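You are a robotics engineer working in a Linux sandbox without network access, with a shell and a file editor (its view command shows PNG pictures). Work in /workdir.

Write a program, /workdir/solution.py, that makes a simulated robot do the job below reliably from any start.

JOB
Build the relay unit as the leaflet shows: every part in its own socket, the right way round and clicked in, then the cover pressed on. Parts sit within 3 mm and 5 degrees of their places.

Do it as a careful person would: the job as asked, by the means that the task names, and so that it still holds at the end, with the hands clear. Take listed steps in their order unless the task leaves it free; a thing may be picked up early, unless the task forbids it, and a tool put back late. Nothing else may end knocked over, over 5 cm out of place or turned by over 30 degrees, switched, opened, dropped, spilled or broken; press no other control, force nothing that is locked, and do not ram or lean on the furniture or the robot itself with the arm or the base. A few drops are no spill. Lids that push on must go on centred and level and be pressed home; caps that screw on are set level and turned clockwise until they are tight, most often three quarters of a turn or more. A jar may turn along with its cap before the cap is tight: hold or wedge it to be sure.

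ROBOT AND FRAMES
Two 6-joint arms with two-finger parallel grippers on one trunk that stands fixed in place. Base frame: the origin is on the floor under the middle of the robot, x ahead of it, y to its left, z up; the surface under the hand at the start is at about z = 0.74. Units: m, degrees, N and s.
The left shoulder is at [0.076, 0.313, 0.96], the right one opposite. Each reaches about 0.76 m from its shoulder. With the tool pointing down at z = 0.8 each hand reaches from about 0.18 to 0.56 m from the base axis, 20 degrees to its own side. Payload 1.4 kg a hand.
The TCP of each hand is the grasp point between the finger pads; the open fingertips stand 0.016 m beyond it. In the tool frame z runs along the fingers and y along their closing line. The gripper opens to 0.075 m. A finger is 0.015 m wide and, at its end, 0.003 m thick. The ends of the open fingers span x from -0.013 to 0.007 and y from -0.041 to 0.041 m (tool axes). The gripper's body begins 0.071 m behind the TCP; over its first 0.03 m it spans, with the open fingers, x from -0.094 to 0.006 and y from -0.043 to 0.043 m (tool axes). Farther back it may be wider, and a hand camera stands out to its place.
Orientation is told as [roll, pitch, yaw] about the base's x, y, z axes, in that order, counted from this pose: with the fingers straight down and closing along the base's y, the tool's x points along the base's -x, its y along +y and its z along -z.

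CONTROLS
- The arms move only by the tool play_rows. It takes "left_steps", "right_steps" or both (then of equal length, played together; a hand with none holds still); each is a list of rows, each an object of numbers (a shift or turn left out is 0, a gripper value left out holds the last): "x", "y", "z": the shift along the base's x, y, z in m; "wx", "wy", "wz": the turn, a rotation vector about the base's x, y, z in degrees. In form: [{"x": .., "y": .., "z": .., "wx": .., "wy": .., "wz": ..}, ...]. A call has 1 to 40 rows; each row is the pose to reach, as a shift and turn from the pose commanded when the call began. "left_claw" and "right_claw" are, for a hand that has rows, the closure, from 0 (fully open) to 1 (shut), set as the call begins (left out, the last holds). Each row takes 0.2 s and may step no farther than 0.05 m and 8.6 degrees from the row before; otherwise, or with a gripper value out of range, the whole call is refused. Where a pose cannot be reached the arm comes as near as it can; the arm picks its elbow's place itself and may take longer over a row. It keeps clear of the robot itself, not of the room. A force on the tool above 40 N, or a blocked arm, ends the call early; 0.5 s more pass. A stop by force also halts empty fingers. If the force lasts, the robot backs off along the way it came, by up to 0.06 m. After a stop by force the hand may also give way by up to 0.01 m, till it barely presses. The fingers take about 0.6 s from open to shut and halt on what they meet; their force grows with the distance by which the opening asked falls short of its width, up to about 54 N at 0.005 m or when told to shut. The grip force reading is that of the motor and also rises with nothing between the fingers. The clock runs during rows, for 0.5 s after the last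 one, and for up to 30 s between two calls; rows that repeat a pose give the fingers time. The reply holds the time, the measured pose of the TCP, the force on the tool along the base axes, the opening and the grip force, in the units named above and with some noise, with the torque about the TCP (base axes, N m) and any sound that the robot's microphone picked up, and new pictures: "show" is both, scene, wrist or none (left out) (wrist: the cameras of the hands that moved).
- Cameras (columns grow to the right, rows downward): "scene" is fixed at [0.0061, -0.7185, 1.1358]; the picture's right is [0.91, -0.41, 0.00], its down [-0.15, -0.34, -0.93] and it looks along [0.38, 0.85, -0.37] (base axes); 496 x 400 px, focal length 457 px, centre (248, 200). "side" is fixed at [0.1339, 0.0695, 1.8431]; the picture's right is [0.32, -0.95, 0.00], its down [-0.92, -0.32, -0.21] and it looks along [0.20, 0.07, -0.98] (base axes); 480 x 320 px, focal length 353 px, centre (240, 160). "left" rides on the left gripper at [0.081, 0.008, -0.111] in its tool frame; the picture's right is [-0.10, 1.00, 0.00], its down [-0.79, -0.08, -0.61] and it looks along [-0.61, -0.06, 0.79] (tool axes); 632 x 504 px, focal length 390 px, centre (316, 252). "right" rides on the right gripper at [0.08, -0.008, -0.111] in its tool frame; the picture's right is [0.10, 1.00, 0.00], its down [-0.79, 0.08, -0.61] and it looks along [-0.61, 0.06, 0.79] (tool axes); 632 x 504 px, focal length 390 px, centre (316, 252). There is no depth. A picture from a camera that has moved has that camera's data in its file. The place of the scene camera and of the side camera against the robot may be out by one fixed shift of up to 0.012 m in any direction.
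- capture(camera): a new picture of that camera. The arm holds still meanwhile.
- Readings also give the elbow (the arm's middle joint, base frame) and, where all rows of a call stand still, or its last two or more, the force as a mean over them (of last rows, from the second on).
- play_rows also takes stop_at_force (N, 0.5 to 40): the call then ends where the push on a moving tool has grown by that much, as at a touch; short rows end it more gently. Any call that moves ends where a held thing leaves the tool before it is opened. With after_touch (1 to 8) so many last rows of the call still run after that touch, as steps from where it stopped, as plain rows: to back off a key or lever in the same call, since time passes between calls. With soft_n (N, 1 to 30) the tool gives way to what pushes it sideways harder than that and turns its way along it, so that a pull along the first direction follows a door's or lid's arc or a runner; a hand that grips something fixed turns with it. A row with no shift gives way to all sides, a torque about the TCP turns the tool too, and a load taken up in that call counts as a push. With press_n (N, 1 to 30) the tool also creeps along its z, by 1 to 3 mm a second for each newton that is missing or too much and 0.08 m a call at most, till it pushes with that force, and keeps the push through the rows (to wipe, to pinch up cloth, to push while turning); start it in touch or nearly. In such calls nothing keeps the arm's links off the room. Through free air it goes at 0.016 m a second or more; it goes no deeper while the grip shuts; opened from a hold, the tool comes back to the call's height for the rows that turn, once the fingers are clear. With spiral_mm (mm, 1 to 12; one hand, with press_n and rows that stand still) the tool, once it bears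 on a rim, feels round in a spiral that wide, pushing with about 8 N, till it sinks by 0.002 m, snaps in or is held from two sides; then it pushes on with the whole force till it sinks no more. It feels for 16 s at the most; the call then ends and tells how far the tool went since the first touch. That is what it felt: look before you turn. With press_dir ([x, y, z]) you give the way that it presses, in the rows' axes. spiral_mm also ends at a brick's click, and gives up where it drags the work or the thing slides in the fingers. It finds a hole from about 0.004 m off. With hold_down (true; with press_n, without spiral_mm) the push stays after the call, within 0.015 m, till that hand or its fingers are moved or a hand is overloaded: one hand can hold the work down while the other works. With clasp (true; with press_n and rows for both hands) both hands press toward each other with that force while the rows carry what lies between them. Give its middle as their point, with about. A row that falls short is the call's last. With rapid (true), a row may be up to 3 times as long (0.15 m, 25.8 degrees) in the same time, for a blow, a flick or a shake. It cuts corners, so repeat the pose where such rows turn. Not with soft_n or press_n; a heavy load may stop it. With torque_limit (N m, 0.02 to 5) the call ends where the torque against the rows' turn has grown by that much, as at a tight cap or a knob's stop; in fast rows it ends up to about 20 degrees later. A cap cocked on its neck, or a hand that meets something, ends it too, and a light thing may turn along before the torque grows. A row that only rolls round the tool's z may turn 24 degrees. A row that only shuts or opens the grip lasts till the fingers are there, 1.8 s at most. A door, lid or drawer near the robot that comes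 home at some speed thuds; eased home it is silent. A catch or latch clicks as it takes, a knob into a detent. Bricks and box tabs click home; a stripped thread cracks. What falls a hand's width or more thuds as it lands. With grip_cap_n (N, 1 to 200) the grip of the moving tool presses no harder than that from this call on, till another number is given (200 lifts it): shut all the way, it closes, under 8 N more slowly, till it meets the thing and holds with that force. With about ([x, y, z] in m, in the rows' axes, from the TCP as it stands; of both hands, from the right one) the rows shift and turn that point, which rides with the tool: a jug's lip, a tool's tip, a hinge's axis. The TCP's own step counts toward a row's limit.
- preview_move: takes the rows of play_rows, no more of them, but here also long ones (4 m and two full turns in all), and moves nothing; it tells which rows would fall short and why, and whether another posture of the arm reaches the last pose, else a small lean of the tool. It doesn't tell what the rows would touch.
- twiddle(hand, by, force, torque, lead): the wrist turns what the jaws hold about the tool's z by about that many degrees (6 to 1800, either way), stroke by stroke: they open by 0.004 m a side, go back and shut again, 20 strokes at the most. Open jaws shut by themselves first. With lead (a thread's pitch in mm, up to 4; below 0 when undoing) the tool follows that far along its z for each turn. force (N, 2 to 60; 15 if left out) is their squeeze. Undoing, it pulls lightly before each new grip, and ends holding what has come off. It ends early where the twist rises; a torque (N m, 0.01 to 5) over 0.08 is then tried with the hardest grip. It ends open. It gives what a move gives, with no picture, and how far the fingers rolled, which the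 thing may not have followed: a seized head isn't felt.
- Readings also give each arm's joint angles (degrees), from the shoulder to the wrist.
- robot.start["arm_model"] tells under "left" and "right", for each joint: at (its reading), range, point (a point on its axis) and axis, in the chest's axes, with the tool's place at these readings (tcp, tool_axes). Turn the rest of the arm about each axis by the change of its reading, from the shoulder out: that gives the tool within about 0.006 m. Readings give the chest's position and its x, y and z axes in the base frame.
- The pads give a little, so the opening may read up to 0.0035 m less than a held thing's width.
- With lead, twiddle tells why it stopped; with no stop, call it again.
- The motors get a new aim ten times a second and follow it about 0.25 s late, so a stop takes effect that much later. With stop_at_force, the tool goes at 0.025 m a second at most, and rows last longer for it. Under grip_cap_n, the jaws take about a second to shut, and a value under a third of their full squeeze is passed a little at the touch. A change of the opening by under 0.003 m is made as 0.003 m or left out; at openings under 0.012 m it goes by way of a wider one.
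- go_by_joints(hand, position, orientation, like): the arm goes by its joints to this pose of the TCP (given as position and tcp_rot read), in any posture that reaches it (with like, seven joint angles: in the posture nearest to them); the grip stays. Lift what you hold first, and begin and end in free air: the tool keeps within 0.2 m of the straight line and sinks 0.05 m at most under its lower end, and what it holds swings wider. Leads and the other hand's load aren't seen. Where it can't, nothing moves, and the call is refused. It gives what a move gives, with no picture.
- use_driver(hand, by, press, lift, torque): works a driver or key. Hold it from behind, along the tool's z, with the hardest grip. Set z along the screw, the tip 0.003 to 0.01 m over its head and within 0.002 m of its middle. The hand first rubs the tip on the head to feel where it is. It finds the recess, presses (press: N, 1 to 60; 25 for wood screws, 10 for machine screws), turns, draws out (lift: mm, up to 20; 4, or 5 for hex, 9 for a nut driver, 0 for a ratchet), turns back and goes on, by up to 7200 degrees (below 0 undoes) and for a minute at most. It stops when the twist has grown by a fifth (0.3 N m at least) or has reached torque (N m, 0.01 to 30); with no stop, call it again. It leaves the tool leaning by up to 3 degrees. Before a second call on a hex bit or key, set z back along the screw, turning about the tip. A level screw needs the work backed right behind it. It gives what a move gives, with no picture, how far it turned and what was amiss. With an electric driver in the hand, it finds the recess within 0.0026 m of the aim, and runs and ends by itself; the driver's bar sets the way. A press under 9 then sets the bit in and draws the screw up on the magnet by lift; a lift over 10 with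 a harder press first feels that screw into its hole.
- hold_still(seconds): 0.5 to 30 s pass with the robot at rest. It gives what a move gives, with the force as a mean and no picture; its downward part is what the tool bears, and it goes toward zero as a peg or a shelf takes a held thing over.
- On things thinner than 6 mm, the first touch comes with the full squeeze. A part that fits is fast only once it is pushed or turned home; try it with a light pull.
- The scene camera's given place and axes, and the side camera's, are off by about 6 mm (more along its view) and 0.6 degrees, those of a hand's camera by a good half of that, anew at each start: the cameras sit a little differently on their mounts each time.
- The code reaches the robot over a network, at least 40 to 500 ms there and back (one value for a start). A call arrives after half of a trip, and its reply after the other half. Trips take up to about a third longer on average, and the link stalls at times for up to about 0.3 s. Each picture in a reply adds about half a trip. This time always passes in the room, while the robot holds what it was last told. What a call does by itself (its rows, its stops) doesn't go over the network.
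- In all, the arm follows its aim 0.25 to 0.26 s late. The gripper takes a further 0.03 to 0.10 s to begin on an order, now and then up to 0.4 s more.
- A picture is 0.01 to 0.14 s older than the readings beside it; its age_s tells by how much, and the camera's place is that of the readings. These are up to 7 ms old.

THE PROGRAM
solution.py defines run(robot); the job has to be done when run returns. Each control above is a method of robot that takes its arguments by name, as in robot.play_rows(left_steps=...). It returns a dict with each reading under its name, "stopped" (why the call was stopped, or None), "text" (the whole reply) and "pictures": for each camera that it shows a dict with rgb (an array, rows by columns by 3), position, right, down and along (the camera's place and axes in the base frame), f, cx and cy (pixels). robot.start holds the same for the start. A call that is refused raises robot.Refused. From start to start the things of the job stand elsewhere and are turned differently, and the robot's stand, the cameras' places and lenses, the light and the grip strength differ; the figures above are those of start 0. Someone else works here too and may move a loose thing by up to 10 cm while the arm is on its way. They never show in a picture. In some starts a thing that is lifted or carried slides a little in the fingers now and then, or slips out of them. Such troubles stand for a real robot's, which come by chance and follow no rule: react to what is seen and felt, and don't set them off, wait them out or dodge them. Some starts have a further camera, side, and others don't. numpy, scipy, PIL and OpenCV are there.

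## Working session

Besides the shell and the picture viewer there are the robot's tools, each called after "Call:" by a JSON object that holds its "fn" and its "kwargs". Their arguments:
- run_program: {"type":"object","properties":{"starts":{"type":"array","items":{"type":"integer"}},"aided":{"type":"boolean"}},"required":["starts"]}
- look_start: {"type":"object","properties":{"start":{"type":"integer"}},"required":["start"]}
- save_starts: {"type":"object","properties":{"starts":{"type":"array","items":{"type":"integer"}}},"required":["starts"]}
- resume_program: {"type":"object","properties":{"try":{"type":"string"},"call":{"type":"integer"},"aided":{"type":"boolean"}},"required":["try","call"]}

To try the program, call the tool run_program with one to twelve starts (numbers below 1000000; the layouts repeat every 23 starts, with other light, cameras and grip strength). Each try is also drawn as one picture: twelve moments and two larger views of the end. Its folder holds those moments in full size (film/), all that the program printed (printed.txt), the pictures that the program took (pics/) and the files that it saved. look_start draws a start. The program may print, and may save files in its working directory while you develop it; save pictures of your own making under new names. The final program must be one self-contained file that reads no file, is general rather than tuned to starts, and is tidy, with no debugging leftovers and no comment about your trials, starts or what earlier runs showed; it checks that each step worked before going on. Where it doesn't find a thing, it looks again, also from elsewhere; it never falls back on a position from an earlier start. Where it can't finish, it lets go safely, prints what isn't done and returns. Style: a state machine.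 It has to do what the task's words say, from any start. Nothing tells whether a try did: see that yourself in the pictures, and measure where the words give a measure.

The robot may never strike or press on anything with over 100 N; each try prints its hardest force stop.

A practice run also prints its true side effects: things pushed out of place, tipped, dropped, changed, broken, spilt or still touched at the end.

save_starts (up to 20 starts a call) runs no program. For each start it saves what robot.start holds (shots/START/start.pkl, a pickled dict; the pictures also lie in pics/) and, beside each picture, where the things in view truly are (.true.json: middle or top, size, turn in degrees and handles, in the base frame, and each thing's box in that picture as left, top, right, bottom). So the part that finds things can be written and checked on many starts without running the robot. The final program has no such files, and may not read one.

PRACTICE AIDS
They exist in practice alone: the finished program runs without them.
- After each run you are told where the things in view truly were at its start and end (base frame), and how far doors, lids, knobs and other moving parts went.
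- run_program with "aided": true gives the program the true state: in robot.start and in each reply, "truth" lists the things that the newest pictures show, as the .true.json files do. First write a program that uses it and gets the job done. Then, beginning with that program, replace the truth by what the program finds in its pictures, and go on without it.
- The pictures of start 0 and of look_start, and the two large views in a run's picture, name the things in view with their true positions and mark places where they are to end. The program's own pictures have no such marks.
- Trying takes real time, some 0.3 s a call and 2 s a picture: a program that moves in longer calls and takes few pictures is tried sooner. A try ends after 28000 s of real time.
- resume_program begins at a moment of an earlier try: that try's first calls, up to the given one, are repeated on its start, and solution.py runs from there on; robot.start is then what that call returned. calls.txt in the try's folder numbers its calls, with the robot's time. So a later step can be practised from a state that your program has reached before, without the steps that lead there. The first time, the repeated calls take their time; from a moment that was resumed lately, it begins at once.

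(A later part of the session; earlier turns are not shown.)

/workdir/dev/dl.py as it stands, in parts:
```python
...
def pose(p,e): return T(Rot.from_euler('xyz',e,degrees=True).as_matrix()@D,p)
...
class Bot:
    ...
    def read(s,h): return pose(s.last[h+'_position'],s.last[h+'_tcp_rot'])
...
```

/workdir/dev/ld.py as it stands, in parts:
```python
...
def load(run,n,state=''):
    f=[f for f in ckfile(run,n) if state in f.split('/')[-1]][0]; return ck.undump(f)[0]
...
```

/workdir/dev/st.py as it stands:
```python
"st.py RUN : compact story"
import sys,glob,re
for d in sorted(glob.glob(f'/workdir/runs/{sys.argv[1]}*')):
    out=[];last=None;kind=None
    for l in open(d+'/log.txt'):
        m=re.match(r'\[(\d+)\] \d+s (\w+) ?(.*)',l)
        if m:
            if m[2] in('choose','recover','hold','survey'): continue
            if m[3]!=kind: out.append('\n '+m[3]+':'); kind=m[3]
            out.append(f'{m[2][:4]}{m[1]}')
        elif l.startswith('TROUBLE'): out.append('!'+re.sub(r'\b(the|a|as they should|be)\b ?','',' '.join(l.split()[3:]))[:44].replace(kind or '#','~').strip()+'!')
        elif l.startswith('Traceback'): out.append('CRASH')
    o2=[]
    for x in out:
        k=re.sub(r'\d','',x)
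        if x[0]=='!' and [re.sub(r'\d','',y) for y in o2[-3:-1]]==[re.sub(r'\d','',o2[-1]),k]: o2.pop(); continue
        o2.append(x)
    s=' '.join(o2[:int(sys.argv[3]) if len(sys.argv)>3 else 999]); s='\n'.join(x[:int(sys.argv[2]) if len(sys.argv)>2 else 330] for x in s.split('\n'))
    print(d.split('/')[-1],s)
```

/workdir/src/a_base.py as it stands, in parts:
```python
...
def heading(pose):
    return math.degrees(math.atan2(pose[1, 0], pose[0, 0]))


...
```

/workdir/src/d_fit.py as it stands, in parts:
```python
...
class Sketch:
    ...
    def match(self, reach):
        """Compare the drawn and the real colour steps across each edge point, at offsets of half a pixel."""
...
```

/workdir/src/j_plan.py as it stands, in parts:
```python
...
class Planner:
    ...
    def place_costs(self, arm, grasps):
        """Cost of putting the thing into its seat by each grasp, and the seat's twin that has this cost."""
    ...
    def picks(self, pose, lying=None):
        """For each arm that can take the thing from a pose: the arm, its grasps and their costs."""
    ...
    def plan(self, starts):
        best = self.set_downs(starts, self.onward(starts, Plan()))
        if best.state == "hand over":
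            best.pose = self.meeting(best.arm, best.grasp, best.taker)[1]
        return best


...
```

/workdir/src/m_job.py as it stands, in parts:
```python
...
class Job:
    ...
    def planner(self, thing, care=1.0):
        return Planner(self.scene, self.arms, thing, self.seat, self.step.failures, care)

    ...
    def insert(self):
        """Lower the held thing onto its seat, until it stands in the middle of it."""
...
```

```bash
cd /workdir; sed -n 88,116p src/j_plan.py; cat dev/devrun.py 2>/dev/null || find . -name devrun.py; cat solution.py; ls dev; cat dev/ld.py dev/ed.py
```

```text
    HAND_OVER, SET_DOWN, DETOUR = 1.5, 2.5, 9.0
    MEETING_TURNS = np.array([spin(2, yaw) @ spin(0, roll) @ spin(1, pitch) for yaw in range(-45, 46, 15)
                              for roll in range(-45, 46, 15) for pitch in range(0, 360, 15)])

    def __init__(self, scene, arms, thing, seat, failures, care):
        self.scene, self.arms, self.kind, self.seat = scene, arms, thing.kind, seat
        self.failures, self.care = failures, care
        self.solids = FURNITURE + scene.solids([thing])
        self.grasps = grasps_of(self.kind)
        self.known = {}

    def remember(self, key, make):
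            self.known[key] = make()

    def shunned(self, arm, poses):
        return sum(3 * np.exp(-(np.linalg.norm(poses[:, :3, 3] - pose[:3, 3], axis=1) / 60) ** 2
                              - np.square(poses[:, :3, :3] - pose[:3, :3]).sum((1, 2)) / 0.3)
                   for name, pose in self.failures if name == arm.name)

    def posture(self, arm, poses, backs):
        """Cost of the arm's posture and of its camera's view, at poses and on the way there."""
        eye = unit(poses[:, :3, :3] @ (inverse(arm.mount)[:3, 3] - TIP))
        costs = np.maximum(arm.strain(poses, self.care), arm.strain(moved(poses, backs), self.care) / 2)
        costs += 14 * np.maximum(0.65 - eye[:, 2], 0) ** 2 + self.shunned(arm, poses)
        return np.where(poses[:, 2, 2] < -0.5, costs + 2.5 * (1 + poses[:, 2, 2]), np.inf)

    def pick_costs(self, arm, pose, grasps, lying=None):
"dev runner with checkpoints"
import sys; sys.path.insert(0,'/workdir/src'); sys.path.insert(0,'/workdir/dev')
from m_job import *
import ck,time,traceback,a_base,collections
np.set_printoptions(precision=1,suppress=True,linewidth=170)
def run(robot,resume=None,until=None,hook=None,patient=True,limit=2500):
    spy=ck.Spy(robot); t0=time.time(); troubles=[]
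    if resume:
        job,name,spy.n=ck.undump(resume,spy); state=getattr(job,name)
    else: job=Job(spy); state=job.survey
    def log(*a): print(*a,file=open('log.txt','a'))
    try:
        if hook: state=hook(job) or state
        while state and spy.n<limit and job.patience>-20:
            ck.dump((job,state.__name__,spy.n),f'ck/{spy.n}_{state.__name__}.pkl')
            if until and until(job,state.__name__): break
            spy.tag=state.__name__; job.patience-=1
            log(f'[{spy.n}] {time.time()-t0:.0f}s',state.__name__,job.step.kind.name if job.steps else '')
            try: state=state()
            except (Trouble,ValueError) as trouble:
                log('TROUBLE',spy.n,spy.tag,trouble); troubles.append(spy.n)
                if isinstance(trouble,ValueError): log(traceback.format_exc())
                if not patient or len(troubles)>25: break
                state=job.recover
    except Exception: log(traceback.format_exc()); print(traceback.format_exc()[-300:])
    finally:
        ck.dump((a_base.TRACE,spy.log),'trace.pkl'); print('calls',spy.n,'troubles',len(troubles),'left',len(job.steps),'%.0fs'%(time.time()-t0))
import sys; sys.path.insert(0,'/workdir/dev')
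import devrun
def run(robot): devrun.run(robot,limit=1800)
__pycache__
a.txt
b.txt
cal6_0.pkl
cal6_1.pkl
cal6_10.pkl
cal6_11.pkl
cal6_2.pkl
cal6_3.pkl
cal6_4.pkl
cal6_5.pkl
cal6_6.pkl
cal6_7.pkl
cal6_8.pkl
cal6_9.pkl
cal7_1.pkl
cal7_4.pkl
cal7_8.pkl
ck.py
conv.py
crops.py
cv0.py
cv1.py
devrun.py
dl.py
e1.py
e2.py
ed.py
ev.py
f.txt
finger.npy
fuses.pkl
g.pkl
hz.py
id_block.pkl
k0.py
kin.py
ld.py
lg.py
mfit.py
normal.py
off.py
ortho.py
par_block.json
par_board.json
par_fing.json
par_fuse.json
par_lf.json
par_lt.json
par_nest.json
par_radio.json
par_relay.json
par_rs.json
par_rt.json
parts.py
pb.pkl
pf.pkl
pm.py
pn.pkl
pp.pkl
pv.py
q.txt
r.txt
s.txt
sc_0.pkl
sc_1.pkl
sc_10.pkl
sc_11.pkl
sc_2.pkl
sc_3.pkl
sc_4.pkl
sc_5.pkl
sc_6.pkl
sc_7.pkl
sc_8.pkl
sc_9.pkl
scp_0.pkl
scp_1.pkl
scp_10.pkl
scp_11.pkl
scp_2.pkl
scp_3.pkl
scp_4.pkl
scp_5.pkl
scp_6.pkl
scp_7.pkl
scp_8.pkl
scp_9.pkl
sl.sh
st.py
stiff.pkl
t1.py
t10.py
t11.py
t12.py
t13.py
t14.py
t17.py
t18.py
t19.py
t2.py
t20.py
t21.py
t22.py
t23.py
t24.py
t25.py
t26.py
t27.py
t28.py
t29.py
t3.py
t30.py
t31.py
t32.py
t33.py
t34.py
t35.py
t36.py
t37.py
t38.py
t39.py
t4.py
t40.py
t41.py
t5.py
t50.py
t51.py
t52.py
t53.py
t54.py
t55.py
t56.py
t6.py
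t7.py
t8.py
t9.py
tl.py
tr.py
trays.py
tt.py
"load a checkpoint offline"
import sys,glob,time; sys.path.insert(0,'/workdir/dev'); import ck
from m_job import *
np.set_printoptions(precision=1,suppress=True,linewidth=170)
def ckfile(run,n):
    d=sorted(glob.glob(f'/workdir/runs/{run}*'))[0]; return glob.glob(f'{d}/ck/{n}_*.pkl')
def load(run,n,state=''):
    f=[f for f in ckfile(run,n) if state in f.split('/')[-1]][0]; return ck.undump(f)[0]
def why(job,arm,goal):
    rig=job.rig; other=rig.other(arm); solids=rig.solids(arm)+[STRAY_THINGS]; start=arm.tool
    print('start',start[:3,3],arm.joints(start),'goal',goal[:3,3],arm.joints(goal),'other',other.tool[:3,3])
    for c in arm.courses(start,goal)[:5]:
        p=c(np.linspace(0,1,13)); j=arm.joints(p)
        print(' room',arm.room(p,arm.opening,solids,30),'load',arm.load_room(p,solids,30).min(),'oth',arm.room_to(other,p).min(),'lim',((j>LOW_LIMIT-2)&(j<HIGH_LIMIT+2)).all(0)*1)
def sub(f,a,b,n=1):
    f='/workdir/src/'+f; s=open(f).read(); assert s.count(a)>=1,(f,a); open(f,'w').write(s.replace(a,b) if n==0 else s.replace(a,b,n))
def between(f,a,b,new):
    f='/workdir/src/'+f; s=open(f).read(); i=s.index(a); j=s.index(b,i) if b else len(s); open(f,'w').write(s[:i]+new+s[j:])
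```

```bash
cd /workdir; cat src/a_base.py src/c_models.py
```

```text
import copy
import functools
import itertools
import math

import cv2
import numpy as np
from numpy.lib.stride_tricks import sliding_window_view

cv2.setNumThreads(1)
TRACE = []  # dev
def trace(tag, view, shape, pose, *numbers):  # dev
    TRACE.append((tag, getattr(view, "number", 0), view.hand, shape, inverse(view.pose) @ pose, numbers))  # dev
def say(*words):  # dev
    print("   ", *(f"{word:.2f}" if isinstance(word, float) else word for word in words), file=open("log.txt", "a"))  # dev

# ----------------------------------------------------------------------------- frames (mm, degrees)

TABLE = 740.0
UP = np.array([0.0, 0.0, 1.0])
SIDE = {"left": 1, "right": -1}
OTHER = {"left": "right", "right": "left"}


def unit(v):
    v = np.asarray(v, float)
    return v / (np.linalg.norm(v, axis=-1, keepdims=True) + 1e-12)


def turn(vector):
    """Rotation matrix of a rotation vector in radians."""
    return cv2.Rodrigues(np.asarray(vector, float))[0]


def turn_of(rot):
    """Rotation vector, in radians, of a rotation matrix."""
    skew = 0.5 * np.array([rot[2, 1] - rot[1, 2], rot[0, 2] - rot[2, 0], rot[1, 0] - rot[0, 1]])
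    sine, cosine = np.linalg.norm(skew), 0.5 * (rot[0, 0] + rot[1, 1] + rot[2, 2] - 1)
    if cosine < -0.99:
        return cv2.Rodrigues(np.ascontiguousarray(rot[:3, :3]))[0].ravel()
    return skew * (math.atan2(sine, cosine) / sine if sine > 1e-9 else 1.0)


def frame(rot=None, at=None):
    pose = np.eye(4)
    if rot is not None:
        pose[:3, :3] = rot
    if at is not None:
        pose[:3, 3] = at
    return pose


def shift(x=0.0, y=0.0, z=0.0):
    return frame(None, (x, y, z))


def spin(axis, degrees):
    """Pose that turns about the x, y or z axis (0, 1, 2)."""
    c, s = math.cos(math.radians(degrees)), math.sin(math.radians(degrees))
    i, j = (axis + 1) % 3, (axis + 2) % 3
    pose = np.eye(4)
    pose[i, i], pose[i, j], pose[j, i], pose[j, j] = c, -s, s, c
    return pose


def inverse(pose):
    return frame(pose[:3, :3].T, -pose[:3, :3].T @ pose[:3, 3])


def carry(pose, points):
    return np.asarray(points, float) @ pose[:3, :3].T + pose[:3, 3]


def nudge(pose, step):
    """The pose after a small step (shift, turn in radians) along and about its own axes."""
    return pose @ frame(turn(step[3:]), step[:3])


def step_to(pose, goal):
    """The step that nudges pose to goal."""
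    rest = inverse(pose) @ goal
    return np.r_[rest[:3, 3], turn_of(rest)]


def apart(pose, goal):
    """Distance and angle between two poses."""
    step = step_to(pose, goal)
    return np.linalg.norm(step[:3]), math.degrees(np.linalg.norm(step[3:]))


def blend(pose, goal, share):
    return nudge(pose, step_to(pose, goal) * share)


def step_map(pose):
    """Matrix that turns a step of the frame A into the same motion as a step of A @ pose."""
    back, (x, y, z) = pose[:3, :3].T, pose[:3, 3]
    out = np.zeros((6, 6))
    out[:3, :3] = out[3:, 3:] = back
    out[:3, 3:] = -back @ np.array([[0, -z, y], [z, 0, -x], [-y, x, 0]])
    return out


def stiffness(mm, degrees):
    """Information matrix of a pose known to these standard deviations (numbers or triples)."""
    return np.diag(1 / np.r_[np.broadcast_to(mm, 3), np.radians(np.broadcast_to(degrees, 3))] ** 2)


def heading(pose):
    return math.degrees(math.atan2(pose[1, 0], pose[0, 0]))


def slant(pose):
    return math.degrees(math.acos(np.clip(pose[2, 2], -1, 1)))
from b_shape import *

# ----------------------------------------------------------------------------- the things of the job

PAINT = {
    "black": (45, 45, 48), "finger": (62, 62, 64), "floor": (130, 130, 138), "post": (135, 135, 143),
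    "wall": (92, 92, 102), "frame": (62, 62, 68), "plate": (185, 185, 185), "screw": (105, 105, 108),
    "key": (205, 190, 70), "tray": (80, 80, 95), "pocket": (70, 70, 82), "pcb": (55, 125, 75), "navy": (65, 80, 160),
    "white": (225, 225, 228), "metal": (175, 180, 185), "fin": (190, 192, 195), "shade": (75, 78, 82),
    "green": (75, 175, 100), "blue": (65, 125, 210), "orange": (215, 130, 55), "red": (205, 60, 60),
    "yellow": (215, 195, 65), "gold": (205, 185, 120), "paper": (225, 225, 222),
}
COLUMNS = (-72.0, -41.0, 41.0, 72.0)
FUSE_COLOURS = ("red", "yellow", "blue", "green")
RELAY_COLOURS = ("orange", "blue", "blue", "orange")
RESTING = [np.eye(4), spin(0, 180), spin(0, 90), spin(1, 90), spin(0, -90), spin(1, -90)]

# Cross-sections of a finger from its tip back: z, front x, back x, inner y, outer y (tool frame, y from the pad).
FINGER = np.array([
    (16.0, 6.5, -3.4, 0.5, 1.3), (14.5, 7.5, -4.3, 0.3, 2.7), (7.8, 8.2, -10.1, 0.3, 3.5), (-2.4, 8.1, -19.2, 0.3, 5.4),
    (-12.5, 8.1, -28.3, 1.0, 7.2), (-24.7, 8.2, -39.4, 1.7, 12.1), (-36.9, 8.0, -52.1, 2.2, 17.4),
    (-49.1, 7.8, -69.4, 2.2, 22.7), (-57.3, 8.6, -86.6, 3.0, 24.5), (-63.3, 8.0, -93.4, 3.0, 23.5)])
OPEN = 75.0


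@functools.lru_cache(maxsize=64)
def fingers_shape(opening):
    shape = Shape()
    for side in (-1, 1):
        shape.loft([(rect(front - back, outer - inner, (front + back) / 2, side * (opening + inner + outer) / 2), z)
                    for z, front, back, inner, outer in FINGER[::-1]], "finger")
    return shape.done(shaded=False)


def palm_shape():
    shape = Shape()
    shape.prism(rect(102, 130, -41), -93, -59, "finger")
    return shape.done(shaded=False)


def nest_shape():
    """The housing in its nest; the origin is under its middle, and its key is at +x +y."""
    shape, plate = Shape(), rect(239.8, 169.9)
    shape.loft([(grow(plate, -1.9), 0), (plate, 1.9), (plate, 8.1), (grow(plate, -1.9), 10)], "plate")
    for x, y in itertools.product((-112.1, 112.1), (-77.1, 77.1)):
        shape.prism(disc(4.2, x, y), 10, 11.2, "screw")
    frame_out, gap, wall, bore = rect(208.8, 138.7), rect(196.6, 126.5), rect(192.0, 122.1), rect(184.5, 114.5)
    shape.loft([(frame_out, 10), (frame_out, 18.9), (gap, 18.9), (gap, 10)], "frame", caps=False)
    shape.patch(gap, 10, "black")
    shape.loft([(wall, 10), (wall, 30), (grow(bore, 1.9), 30), (bore, 27.7), (bore, 14.4)], "wall", caps=False)
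    shape.patch(bore, 14.4, "floor")
    for x, y in itertools.product((-70, 0, 70), (-44, 44)):
        shape.prism(disc(5.1, x, y), 14.4, 21.1, "post")
    foot, top = (np.array([(x, y - cut), (x, y), (x - cut, y)]) for x, y, cut in ((92.2, 57.2, 13.9), (92.7, 57.7, 11.6)))
    shape.loft([(foot, 14.4), (foot, 27.2), (top, 30.05)], "key")
    return shape.done()


def board_shape():
    """The board; the origin is in the middle of the sheet's top face, and its cut corner is at +x +y."""
    shape = Shape()
    shape.prism(rect(184, 114, cut=14.7), -1.9, 0, "pcb")
    black = [(rect(29.4, 5.4, 0, 32), 6.2, 1.8, 0.6), (rect(17.4, 5.4, -4, 46), 6.2, 1.8, 0.6)]
    for x, colour in zip(COLUMNS, FUSE_COLOURS):
        black += [(rect(14.2, 30, x, 0, 3.9), 8.1, 1.6, 0.5), (rect(15.5, 2.4, x, 39), 7.1, 2.0, 0.8)]
        shape.patch(rect(18.4, 4.8, x, 30.2), 0, colour)
        shape.socket(rect(16.1, 9, x, -41, 2.8), 0, 7.05, 2.0, 1.0, "green")
    for bore, high, wall, lead in black:
        shape.socket(bore, 0, high, wall, lead, "black")
        shape.patch(bore, 0, "frame")
    shape.block(27.9, 23.9, -1.3, 23.9, 1.3, "navy")
    shape.patch(rect(18.4, 14.4), 23.9, "white")
    for x in (-11.5, 11.5):
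        shape.socket(disc(2.4, x, -41), 0, 5.3, 2.4, 0.7, "white")
        shape.patch(disc(2.4, x, -41), 0, "metal")
    shape.prism(rect(10, 11.8, 0, -41), 0, 5, "black")
    return shape.done()


def tray_shape(width, pockets=(), ribs=()):
    shape = Shape()
    shape.block(width, 130.4, 0, 8, 1.7, "tray")
    for bore in pockets:
        shape.socket(bore, 8, 11.5, 2, 0.5, "pocket")
    for x in ribs:
        shape.prism(rect(10, 110, x), 8, 16, "pocket")
    return shape.done()


def cover_shape():
    """The two dark grip strips, which are all that shows clearly of the cover; the origin is under its middle."""
    shape = Shape()
    shape.prism(rect(100, 0.5, 0, -22.6), 35.8, 44.3, "frame")
    shape.prism(rect(100, 0.5, 0, 22.6), 35.8, 44.3, "finger")
    return shape.done(shaded=False)


# A small part has its origin under the middle of its plug, and the board's axes when it is in its socket.
def relay_shape(colour):
    shape = Shape()
    shape.prism(rect(12.45, 28.6, cut=3.6), 0, 8.4, "black")
    shape.block(13.1, 29.25, 7.35, 30.65, 1.0, colour)
    shape.prism(rect(8.8, 6.9, 0, -9.1), 30.65, 32, "white")
    shape.patch(rect(4.85, 8.9, 0, 3), 30.65, "black")
    for side, y in itertools.product((-1, 1), (-9.0, 1.0, 8.0)):
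        shape.patch(rect(6.35, 3.4, -side * 3.6, y), 6.23, "metal", spin(1, 90 * side))
    return shape.done()


def fuse_shape(colour):
    shape = Shape()
    shape.prism(rect(18.0, 4.5), 6.55, 17.5, colour)
    shape.prism(rect(18.8, 5.1), 17.5, 18.9, colour)
    for x in (-4.7, 4.7):
        shape.prism(rect(5.1, 0.7, x), 0, 6.55, "metal")
    return shape.done()


def block_shape():
    shape = Shape()
    shape.prism(rect(15.0, 8.0, 0, 1.0, 2.45), 0, 6.3, "green")
    shape.block(15.7, 13.7, 6.3, 18.6, 0.55, "green")
    for x in (-5, 0, 5):
        shape.patch(disc(2.2, x, 2.6), 18.6, "metal")
        shape.patch(disc(0.9, x, 2.6), 18.63, "black")
        shape.patch(rect(4.3, 3.45, x, -4.45), 18.6, "white")
        shape.patch(rect(3.8, 5.1, x, 11.25), 6.85, "black", spin(0, 90))
    return shape.done()


def sink_shape():
    shape = Shape()
    shape.prism(rect(31.7, 19.8), 4.15, 7.1, "fin")
    for x in (-11.5, 11.5):
        shape.prism(disc(2.2, x), 0, 4.15, "fin")
    for i in range(-4, 5):
        shape.prism(rect(1.53, 19.8, 3.8 * i), 7.1, 19.9, "fin")
        shape.paints[-6] = "shade" if i > -4 else "fin"
        if i < 4:
            shape.paints[-4] = "shade"
            shape.patch(rect(2.27, 19.8, 3.8 * i + 1.9), 7.1, "shade")
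    return shape.done()


def radio_shape():
    shape = Shape()
    shape.prism(rect(27.6, 3.9, 0, -6.95), 0, 5, "black")
    shape.prism(rect(15.75, 3.9, -4, 6.95), 0, 5, "black")
    shape.prism(rect(35.75, 21.85), 5, 6.85, "red")
    shape.prism(rect(24.3, 19.15, -3.8), 6.85, 14.3, "metal")
    for y in range(-8, 9, 4):
        shape.patch(rect(6.25, 1.7, 13.45, y), 6.85, "gold")
    return shape.done()


class Kind:
    """A sort of thing: what it looks like and the room it takes.

    grips are the (axis, box) pairs across which it can be held, stands the numbers in RESTING of the ways in which it
    can be set down. depth is how high over its seat it stands on the rim, catch how high when it has found the way in.
    """

    def __init__(self, name, shape, solids, grips=(), colour=None, stands=(0,), depth=0.0, catch=0.0, symmetric=False):
        self.name, self.shape, self.solids, self.grips, self.colour = name, shape, solids, grips, colour
        self.stands, self.depth, self.catch = stands, depth, catch
        self.twins = [np.eye(4), spin(2, 180)][:1 + symmetric]
        self.radius = np.linalg.norm(shape.high - shape.low) / 2
        self.small = self.radius < 30
        self.skin = np.concatenate([solid.skin(6 if self.small else 14) for solid in solids])

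    def joined(self, other, place):
        """The kind of this thing with another one fitted to it."""
        shape = Shape().add(self.shape).add(other.shape, place).done()
        return Kind("unit", shape, self.solids + [solid.at(place) for solid in other.solids])


def tray_kind(name, width, pockets=(), ribs=()):
    solids = [box(width, 130.4, 0, 8)] + [box(10, 110, 8, 16, x) for x in ribs]
    solids += [box(*np.ptp(bore, axis=0) + 4, 8, 11.5, *(bore.min(0) + bore.max(0)) / 2) for bore in pockets]
    return Kind(name, tray_shape(width, pockets, ribs), solids)


def relay_kind(colour):
    whole, body = box(13.1, 29.3, 0, 32), box(13.1, 29.3, 7.35, 30.65)
    grips = [(0, body), (1, body), (2, box(12.4, 24, 0, 32, 0, -2))]
    return Kind(colour + " relay", relay_shape(colour), [whole], grips, colour, (0, 2, 3, 4, 5), 6.9, 7.0)


def fuse_kind(colour):
    body = box(18.8, 4.8, 6.55, 18.9)
    grips = [(0, body), (1, body), (2, box(14.5, 3.4, 0, 18.9))]
    return Kind(colour + " fuse", fuse_shape(colour), [body, box(14.5, 0.8, 0, 6.55)], grips, colour, (2, 4), 6.4, 1.4, True)


def block_kind():
    body, plug = box(15.7, 13.7, 6.3, 18.7), box(15, 8, 0, 6.3, 0, 1)
    grips = [(0, body), (1, body), (2, box(15, 8, 0, 18.7, 0, 1))]
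    return Kind("terminal block", block_shape(), [body, plug], grips, "green", range(6), 5.9, 0.3)


def sink_kind():
    body = box(32, 20, 4, 20)
    return Kind("heat sink", sink_shape(), [body, box(27.2, 4.2, 0, 4)], [(0, body), (1, body)], "fin", range(1, 6), 4.1, 0.0, True)


def radio_kind():
    can, sheet, pins = box(24.5, 19.3, 6.9, 14.4, -3.8), box(36, 22, 5, 6.9), box(27.8, 17.9, 0, 5)
    grips = [(0, can), (1, can), (0, sheet), (1, sheet), (1, box(15.85, 17.9, 0, 5, -4))]
    return Kind("radio module", radio_shape(), [can, sheet, pins], grips, "red", (0, 1), 8.0, 2.0)


def board_kind():
    handle = box(27.9, 23.9, 0, 23.9)
    solids = [box(184, 114, -1.9, 0), handle, box(33, 12, 0, 5.3, 0, -41), box(33, 23, 0, 6.2, 0, 39)]
    for x in COLUMNS:
        solids += [box(17.4, 33.2, 0, 8.1, x), box(19.5, 6.4, 0, 7.1, x, 39), box(20.1, 13, 0, 7.1, x, -41)]
    return Kind("board", board_shape(), solids, [(0, handle), (1, handle)], depth=9.0)


PALM = palm_shape()
NEST = Kind("nest", nest_shape(), [box(239.8, 169.9, 0, 10), box(208.8, 138.7, 10, 19)]
            + fence((192, 122.1), (184.5, 114.5), 19, 30))
TRAY_COLUMNS = (-72, -24, 24, 72)
LEFT_TRAY = tray_kind("left tray", 210.4, [rect(14.2, 30, x, -28, 3.9) for x in TRAY_COLUMNS] + [
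    rect(29.4, 5.4, -45, 29), rect(17.4, 5.4, -49, 43), disc(2.4, 33.5, 36), disc(2.4, 56.5, 36)])
RIGHT_TRAY = tray_kind("right tray", 210.4, [rect(15.5, 2.4, x, -31) for x in TRAY_COLUMNS]
                       + [rect(16.1, 9, x, 30, 2.8) for x in TRAY_COLUMNS])
REST = tray_kind("rest", 200.4, ribs=(-62, 62))
RELAYS = {colour: relay_kind(colour) for colour in ("orange", "blue")}
FUSES = {colour: fuse_kind(colour) for colour in FUSE_COLOURS}
BLOCK, SINK, RADIO, BOARD = block_kind(), sink_kind(), radio_kind(), board_kind()
COVER = Kind("cover", cover_shape(), [box(198, 128, 0, 28), box(191, 45.6, 28, 46)], [(1, box(100, 45.6, 30, 46))],
             depth=6.0, catch=2.6, symmetric=True)
SMALL_KINDS = [*RELAYS.values(), *FUSES.values(), BLOCK, SINK, RADIO]


def leaflet_kind():
    foot, top = rect(424, 200, 0, 100), rect(424, 47, 0, 176.5)
    shape = Shape()
    shape.loft([(foot, 0), (top, 272)], "paper")
    return Kind("leaflet", shape.done(), [taper(grow(foot, 9), 0, grow(top, 9), 280)])


LEAFLET = leaflet_kind()
```

```bash
cd /workdir; cat > dev/build.py <<'EOF'
"build the single-file solution:  python dev/build.py [out]"
import re,glob,sys,ast
HEAD='''"""Builds the relay unit: the board into the housing, each part into its socket, and the cover on top.

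Models of the things are fitted to the hand cameras' pictures. A survey calibrates the arms and finds what lies where;
then a state machine (Job) takes each thing of the leaflet in turn, turns it the right way up by hand-overs where
needed, steers it into its seat by sight and presses it until it clicks. Lengths are in mm and angles in degrees.
"""
'''
parts=[]
for f in sorted(glob.glob('/workdir/src/[a-z]_*.py')):
    lines=[l for l in open(f).read().split('\n') if not l.rstrip().endswith('# dev') and not re.match(r'from [a-z]_\w+ import \*',l)]
    parts.append('\n'.join(lines).strip('\n'))
src=HEAD+'\n\n\n'.join(parts)+'\n'
src=re.sub(r'\n{4,}','\n\n\n',src)
tree=ast.parse(src)
names=[n.name for n in ast.walk(tree) if isinstance(n,(ast.FunctionDef,ast.ClassDef))]+[t.id for n in tree.body if isinstance(n,ast.Assign) for x in n.targets for t in ast.walk(x) if isinstance(t,ast.Name)]
for n in sorted(set(names)):
    if len(re.findall(r'\b'+n+r'\b',src))<2 and not n.startswith('__') and n!='run': print('unused',n)
out=sys.argv[1] if len(sys.argv)>1 else '/workdir/solution.py'
open(out,'w').write(src); print(out,len(src.split('\n')),'lines; longest',max(map(len,src.split('\n'))))
EOF
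cp solution.py dev/stub.py; python dev/build.py /tmp/sol.py; python -c "
import sys; sys.path.insert(0,'/tmp'); import sol; print('ok')"; python -m pyflakes /tmp/sol.py 2>&1 | head; python dev/st.py 033_start11 200 | head -30
```

```text
unused slant
/tmp/sol.py 2789 lines; longest 133
ok
python3.13: No module named pyflakes
033_start11 
 board: insp32 pick34 drag34 !there is no way to take ~! insp34 pick36 drag36 !there is no way to take ~! insp36 pick38 drag38 !there is no way to take ~! insp38 pick40 drag40 !there is no way to take
```

```bash
cd /workdir; cat dev/tr.py dev/tt.py dev/st.py; cat dev/ck.py; ls runs/033_start11 runs/033_start11/ck | head -50
```

```text
"tr.py RUN n1 n2 ... [tag=..] [z=..] : overlays of traced fits at call numbers"
import sys,glob,json; sys.path.insert(0,'/workdir/dev'); import ck
from k_rig import *
from PIL import Image
def rundir(r): return sorted(glob.glob(f'/workdir/runs/{r}*'))[0]
def picture(run,n,hand):
    d=rundir(run); T,L=ck.undump(d+'/trace.pkl'); caps=[l['n'] for l in L if l['call']=='capture']
    fs=sorted((f for f in glob.glob(d+'/pics/*.png') if not f.split('/')[-1].startswith('000')),key=lambda f:int(f.split('/')[-1].split('_')[0]))
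    f=fs[len(fs)-len(caps)+caps.index(n)]; j=json.load(open(f[:-4]+'.json')); return np.array(Image.open(f).convert('RGB')),j
def draw(rgb,j,items,size=400,margin=25,full=False):
    v=View(dict(rgb=rgb,f=j['f'],cx=j['cx'],cy=j['cy']),np.eye(4))
    w=(0,0,*v.size) if full or not items else v.window(items[0][0],items[0][1],margin) or (0,0,*v.size)
    k=max(1,min(6,round(size/max(w[2]-w[0],w[3]-w[1])+.4))); im=cv2.resize(rgb[w[1]:w[3],w[0]:w[2]],None,fx=k,fy=k,interpolation=cv2.INTER_CUBIC)
    for (sh,loc),c in zip(items,[(255,0,255),(255,255,0),(0,255,255)]*3):
        f=v.draw([(sh,loc)],w,k); g=np.r_[sh.group,-1][f]; e=(g!=np.roll(g,1,0))|(g!=np.roll(g,1,1)); im[e]=(im[e]*.45+np.array(c)*.55)
    s=size/max(im.shape[:2]); im=cv2.resize(im,None,fx=s,fy=s,interpolation=cv2.INTER_AREA); out=np.zeros((size,size,3),np.uint8); out[:im.shape[0],:im.shape[1]]=im; return out
def save(ims,cols):
    ims=ims+[ims[0]*0]*(-len(ims)%cols); Image.fromarray(np.vstack([np.hstack(ims[i:i+cols]) for i in range(0,len(ims),cols)])).save('/workdir/view/a.png')
if __name__=='__main__':
    o=dict(a.split('=') for a in sys.argv[2:] if '=' in a); ns=[int(a) for a in sys.argv[2:] if '=' not in a]; run=sys.argv[1]
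    T,L=ck.undump(rundir(run)+'/trace.pkl'); ims=[]; caps=[l['n'] for l in L if l['call']=='capture']
    for n in ns:
        n=max(c for c in caps if c<=n); it=[t for t in T if t[1]==n and o.get('tag','') in t[0]]; rgb,j=picture(run,n,None)
        items=[(t[3],t[4]) for t in it]
        im=draw(rgb,j,items if 'raw' not in o else [],int(o.get('z',400)),int(o.get('m',25)),'full' in o); cv2.putText(im,f'{n} '+' '.join(f'{t[0]} {t[5][-1]:.2f}' for t in it),(3,14),0,.45,(255,0,0),1); ims.append(im)
    save(ims,int(o.get('c',min(3,len(ims)))))
"tt.py RUN a b name : truth of things along calls"
import sys,glob; sys.path.insert(0,'/workdir/dev'); import ck, numpy as np
T,L=ck.undump(sorted(glob.glob(f"/workdir/runs/{sys.argv[1]}*"))[0]+'/trace.pkl')
last={}
for l in L:
    if int(sys.argv[2])<=l['n']<=int(sys.argv[3]) and l.get('truth'):
        for t in l['truth']:
            if any(s in t['name'] for s in sys.argv[4:]):
                d={k:v for k,v in t.items() if k in('centre','foot_top_z','yaw','tilt')}
                key=np.r_[np.array(d['centre'])*1000,d.get('yaw',0),d.get('tilt',0)]
                if t['name'] not in last or np.abs(key-last[t['name']]).max()>1.5: print(l['n'],l['tag'],t['name'],*d.values()); last[t['name']]=key
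"st.py RUN : compact story"
import sys,glob,re
for d in sorted(glob.glob(f'/workdir/runs/{sys.argv[1]}*')):
    out=[];last=None;kind=None
    for l in open(d+'/log.txt'):
        m=re.match(r'\[(\d+)\] \d+s (\w+) ?(.*)',l)
        if m:
            if m[2] in('choose','recover','hold','survey'): continue
            if m[3]!=kind: out.append('\n '+m[3]+':'); kind=m[3]
            out.append(f'{m[2][:4]}{m[1]}')
        elif l.startswith('TROUBLE'): out.append('!'+re.sub(r'\b(the|a|as they should|be)\b ?','',' '.join(l.split()[3:]))[:44].replace(kind or '#','~').strip()+'!')
        elif l.startswith('Traceback'): out.append('CRASH')
    o2=[]
    for x in out:
        k=re.sub(r'\d','',x)
        if x[0]=='!' and [re.sub(r'\d','',y) for y in o2[-3:-1]]==[re.sub(r'\d','',o2[-1]),k]: o2.pop(); continue
        o2.append(x)
    s=' '.join(o2[:int(sys.argv[3]) if len(sys.argv)>3 else 999]); s='\n'.join(x[:int(sys.argv[2]) if len(sys.argv)>2 else 330] for x in s.split('\n'))
    print(d.split('/')[-1],s)
"dev: call logging and checkpoints"
import sys; sys.path.insert(0,'/workdir/src')
import pickle,io,os,time,glob,numpy as np
import c_models as M, b_shape as B
KINDS={k.name:k for k in [M.NEST,M.LEFT_TRAY,M.RIGHT_TRAY,M.REST,M.LEAFLET,M.BOARD,M.COVER]+M.SMALL_KINDS}
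class Spy:
    def __init__(s,robot): s.r=robot; s.start=robot.start; s.Refused=robot.Refused; s.n=0; s.log=[]; s.tag=''; s.last=robot.start; s.spent=0
    def __getattr__(s,name):
        def call(**kw):
            t=time.time(); r=getattr(s.r,name)(**kw); s.n+=1; s.spent+=time.time()-t
            d={k:v for k,v in r.items() if k!='pictures'}; d.update(n=s.n,call=name,kw={k:(v[-1],len(v)) if k.endswith('steps') else v for k,v in kw.items()},tag=s.tag); s.log.append(d)
            if name!='capture': s.last=r
            return r
        return call
    def extra(s,r=None):
        return [l for l in (r or s.last)['text'].split('\n') if l and not l.startswith(('clock','left_','right_','chest','left joints','right joints'))]
class P(pickle.Pickler):
    def persistent_id(s,o):
        if isinstance(o,M.Kind) and o.name in KINDS: return ('kind',o.name)
        if isinstance(o,Spy): return ('spy',)
        if isinstance(o,B.Shape):
            if o is M.PALM: return ('palm',)
            for k in KINDS.values():
                if k.shape is o: return ('shape',k.name)
class U(pickle.Unpickler):
    def persistent_load(s,i): return {'kind':lambda:KINDS[i[1]],'spy':lambda:s.spy,'palm':lambda:M.PALM,'shape':lambda:KINDS[i[1]].shape}[i[0]]()
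def dump(o,f):
    os.makedirs(os.path.dirname(f) or '.',exist_ok=True)
    with open(f,'wb') as h: P(h).dump(o)
def undump(f,spy=None):
    u=U(open(f,'rb')); u.spy=spy; return u.load()
runs/033_start11:
calls.txt
ck
film
film.png
log.txt
pics
printed.txt
solution.py
trace.pkl

runs/033_start11/ck:
0_survey.pkl
32_choose.pkl
32_inspect.pkl
34_choose.pkl
34_drag.pkl
34_inspect.pkl
34_pick.pkl
34_recover.pkl
36_choose.pkl
36_drag.pkl
36_inspect.pkl
36_pick.pkl
36_recover.pkl
38_choose.pkl
38_drag.pkl
38_inspect.pkl
38_pick.pkl
38_recover.pkl
40_choose.pkl
40_drag.pkl
40_inspect.pkl
40_pick.pkl
40_recover.pkl
42_choose.pkl
42_drag.pkl
42_inspect.pkl
42_pick.pkl
42_recover.pkl
44_choose.pkl
44_drag.pkl
44_inspect.pkl
44_pick.pkl
44_recover.pkl
46_choose.pkl
46_drag.pkl
46_inspect.pkl
46_pick.pkl
46_recover.pkl
```

```bash
cd /workdir; python dev/tr.py 033_start11 34 z=640 full=1; head -20 runs/033_start11/log.txt; python dev/tt.py 033_start11 30 36 board rest; cat > /tmp/t.py <<'EOF'
import sys; sys.path.insert(0,'/workdir/dev')
from ld import *
job=load('033_start11',34,'pick'); th=job.thing; print(th.pose, heading(th.pose))
for k,f in job.scene.fixtures.items(): print(k,f.pose[:3,3],heading(f.pose))
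pl=job.planner(th); st=pl.picks(th.pose)
for arm,g,c in st:
    e=pl.place_costs(arm,g)[0]; print(arm.name,len(c),c.min(),np.isfinite(e).sum(),e.min())
for arm in job.arms.values():
    e=pl.place_costs(arm,pl.grasps)[0]; print(arm.name,'all',np.isfinite(e).sum(),e.min())
print(pl.plan(st).cost)
EOF
python /tmp/t.py
```

```text
[0] 1s survey board
[32] 70s choose board
[32] 70s inspect board
    thing board 0.85 [-0.4 -0.1  0.8 -0.1  0.2 -0. ]
[34] 73s pick board
[34] 75s drag board
TROUBLE 34 drag there is no way to take the board
[34] 75s recover board
[34] 75s choose board
[34] 75s inspect board
    thing board 0.85 [ 0.4 -0.3  0.1  0.1 -0.1  0. ]
[36] 77s pick board
[36] 78s drag board
TROUBLE 36 drag there is no way to take the board
[36] 78s recover board
[36] 78s choose board
[36] 78s inspect board
    thing board 0.85 [-0.5  0.6 -0.3  0.1  0.  -0.2]
[38] 80s pick board
[38] 81s drag board
30 survey relay board [0.326, 0.154, 0.765] 91.0 7 [0.74, 0.789]
[[ -0.   -1.   -0.  322.8]
 [  1.   -0.   -0.1 158.6]
 [  0.1  -0.    1.  755.1]
 [  0.    0.    0.    1. ]] 92.1912032639631
nest [482.9 -43.4 739.9] -88.95161022838637
left tray [543.7 222.  739.6] -89.03978821183846
right tray [ 560.4 -326.6  740.4] -90.60581994151347
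rest [375.  260.6 740. ] -90.0
leaflet [687.4 -28.  740. ] -89.0
left 390 0.5923029493013556 0 inf
right 128 0.9301288459648835 0 inf
left all 152 2.0549490602643345
right all 348 0.614501101158855
inf
```

View /workdir/view/a.png

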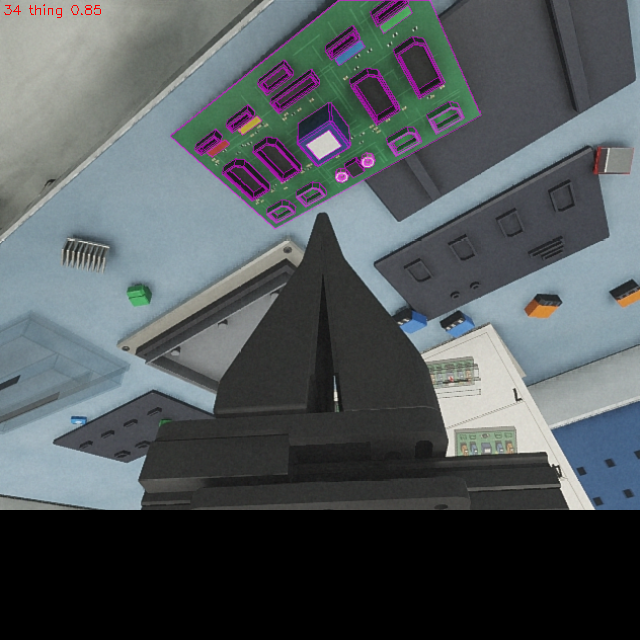

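```bash
cd /workdir; cat > /tmp/t.py <<'EOF'
import json,glob,numpy as np
for s in range(23):
    T={}
    for f in glob.glob(f'shots/{s}/pics/*.true.json'):
        j=json.load(open(f)); 
        for t in (j if isinstance(j,list) else j.get('things',j)): T[t['name']]=t
    out=[]
    for n,t in T.items():
        if any(k in n for k in('relay board','cover','rest','nest')): out.append(f"{n[-6:]} {np.round(np.array(t.get('centre',t.get('top')))*1000).astype(int)} {t.get('yaw')} {t.get('tilt','')}")
    print(s,' | '.join(sorted(out)))
EOF
python /tmp/t.py; python dev/tt.py 033_start11 0 36 board
```

```text
0  board [284 487 769] -57.0 0 |  cover [ 326 -225  763] 92.0 0
1  board [343 224 769] -97.0 0 |  cover [ 304 -269  763] -115.0 0
2  board [333 420 769] -90.0 0 |  cover [304 -95 763] -67.0 0
3  board [265 336 769] 94.0 0 |  cover [ 327 -183  763] 114.0 0
4  board [362 248 767] 170.0 5 |  cover [ 339 -297  763] -86.0 0
5  board [335 208 769] -74.0 0 |  cover [ 359 -432  763] 0.0 0
6  board [333 174 769] 113.0 0 |  cover [ 363 -363  763] -94.0 0
7  board [418 469 766] -81.0 8 |  cover [ 414 -262  763] 81.0 0
8  board [313 434 768] 101.0 9 |  cover [ 311 -272  763] -112.0 0
9  board [360 320 766] 175.0 5 |  cover [ 383 -301  763] -79.0 0
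10  board [401 278 766] -13.0 11 |  cover [ 429 -345  763] -91.0 0
11  board [326 154 765] 91.0 7 |  cover [ 360 -288  763] 82.0 0
12  board [247 501 768] 117.0 4 |  cover [ 325 -126  763] -87.0 0
13  board [341 226 769] 171.0 7 |  cover [ 331 -263  763] -92.0 0
14  board [310 359 769] -98.0 0 |  cover [ 367 -142  763] -178.0 0
15  board [379 421 769] 90.0 0 |  cover [ 467 -195  763] -90.0 0
16  board [339 363 769] 2.0 0 |  cover [ 344 -220  763] 84.0 0
17  board [358 269 769] 50.0 0 |  cover [ 375 -230  763] 88.0 0
18  board [341 274 769] 91.0 0 |  cover [ 320 -413  763] 73.0 0
19  board [339 299 766] 179.0 5 |  cover [ 344 -255  763] -95.0 0
20  board [253 359 769] -99.0 0 |  cover [ 329 -124  763] -92.0 0
21  board [279 212 769] -83.0 0 |  cover [ 308 -336  763] -89.0 0
22  board [354 259 769] -118.0 4 |  cover [ 355 -316  763] -91.0 0
1 survey relay board [0.326, 0.154, 0.765] 91.0 7 [0.74, 0.789]
4 survey board rest [0.382, 0.254, 0.748] -88.0 0 [0.74, 0.756]
```

```bash
cd /workdir; for s in 5 9 10; do grep -n -m3 "not where" runs/033_start$s/log.txt; done; for s in 1 4 8 6; do grep -m12 -A14 "insert board" runs/033_start$s/log.txt | grep -E "nest|lowered|seated|\[.*s " | head -12|cut -c1-120; done; grep -m1 -B8 -A3 "not where" runs/033_start5/log.txt | cut -c1-140
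```

```text
20:TROUBLE 46 insert the nest is not where it was
28:TROUBLE 51 insert the nest is not where it was
36:TROUBLE 56 insert the nest is not where it was
121:TROUBLE 119 insert the nest is not where it was
204:TROUBLE 180 insert the nest is not where it was
408:TROUBLE 335 insert the nest is not where it was
48:TROUBLE 65 insert the nest is not where it was
56:TROUBLE 70 insert the nest is not where it was
64:TROUBLE 75 insert the nest is not where it was
[45] 91s insert board
    thing nest 0.72 [-0.5  0.9 -0.3 -0.1  0.2 -0.2]
    thing nest 0.76 [-0.1 -0.4 -0.   0.3  0.   0.1]
    thing nest 0.74 [-0.5 -0.3  0.   0.2 -0.1 -0.1]
    thing nest 0.77 [-0.4  0.2  0.1  0.2 -0.1 -0. ]
    thing nest 0.84 [ 0.5  0.3 -0.2 -0.5  0.1  0. ]
    lowered [ 0.   0.1  0.5  0.5 -0.2  0. ] 0.20 [ 2.6 -1.6  0.3] 0
[44] 91s insert board
    thing nest 0.88 [ 1.8  0.2 -1.2 -0.4  0.  -0.1]
    thing nest 0.91 [ 0.2  0.  -0.9 -0.3 -0.   0. ]
    thing nest 0.91 [ 0.7 -0.1 -0.6 -0.3  0.   0. ]
    thing nest 0.82 [-0.2 -0.   1.5  1.  -0.1 -0.1]
    lowered [ 0.2  0.   4.2 -0.6  0.2  0.1] 0.27 [-1.5  1.1  1. ] 0
[52] 100s push board
    thing nest 0.85 [-1.5 -0.8 -1.1 -0.2 -0.  -0. ]
[44] 100s insert board
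    thing nest 0.78 [-1.2  1.5  1.3  0.1  0.5  0. ]
    thing nest 0.83 [-0.1  0.4  0.1  0.2 -0.1  0. ]
    thing nest 0.84 [-0.  -0.1 -0.3  0.1 -0.   0. ]
    thing nest 0.85 [ 0.4 -0.3  0.3  0.   0.1 -0.1]
    thing nest 0.89 [ 0.   0.1 -0.1  0.3 -0.1  0.1]
    lowered [-0.5  0.1  0.1 -0.3  0.  -0.1] 0.59 [ 0.5 -0.2  0.4] 0
[44] 95s insert board
    thing nest 0.86 [-0.   1.5  2.3 -0.3  0.   0.2]
    thing nest 0.87 [-0.  -0.6 -0.2 -0.  -0.  -0.1]
    thing nest 0.88 [ 0.  -0.4 -0.2  0.2 -0.  -0.1]
    thing nest 0.88 [-0.   0.3  0.1  0.   0.   0. ]
    thing nest 0.89 [-0.  -1.1 -0.2 -0.2  0.1 -0.1]
    lowered [ 3.3  5.   8.7  1.1 -1.   0.4] 5.61 [ 1.1 -0.1 -0.4] 0
[87] 124s insert board
    thing nest 0.78 [ 1.   0.  -1.5 -0.2 -0.2  0. ]
    thing nest 0.68 [-1.4 -1.  -0.4  0.5  0.1 -0. ]
    thing nest 0.69 [ 2.  -0.9 -0.2  0.7 -0.2  0. ]
    thing nest 0.67 [-2.   0.3 -0.1 -0.8 -0.  -0. ]
    down [ 0.3 -0.9  0.2] 0.00
    gripped 23.50 of 23.90 off [-0.8  0.1  0.3  0.  -0.1  0. ]
[43] 103s hold board
    held 0.75 [ 0.  -0.1  0.   0.1 -0.5  0. ]
    plan left insert 2.05
[44] 104s insert board
    held 0.73 [-0. -0. -0. -0. -0.  0.]
    thing nest 0.00 [-0.  -0.4 -0.2 -0.   0.1 -0.1]
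TROUBLE 46 insert the nest is not where it was
[46] 106s recover board
[48] 107s hold board
    held 0.73 [ 0. -0.  0. -0.  0. -0.]
```

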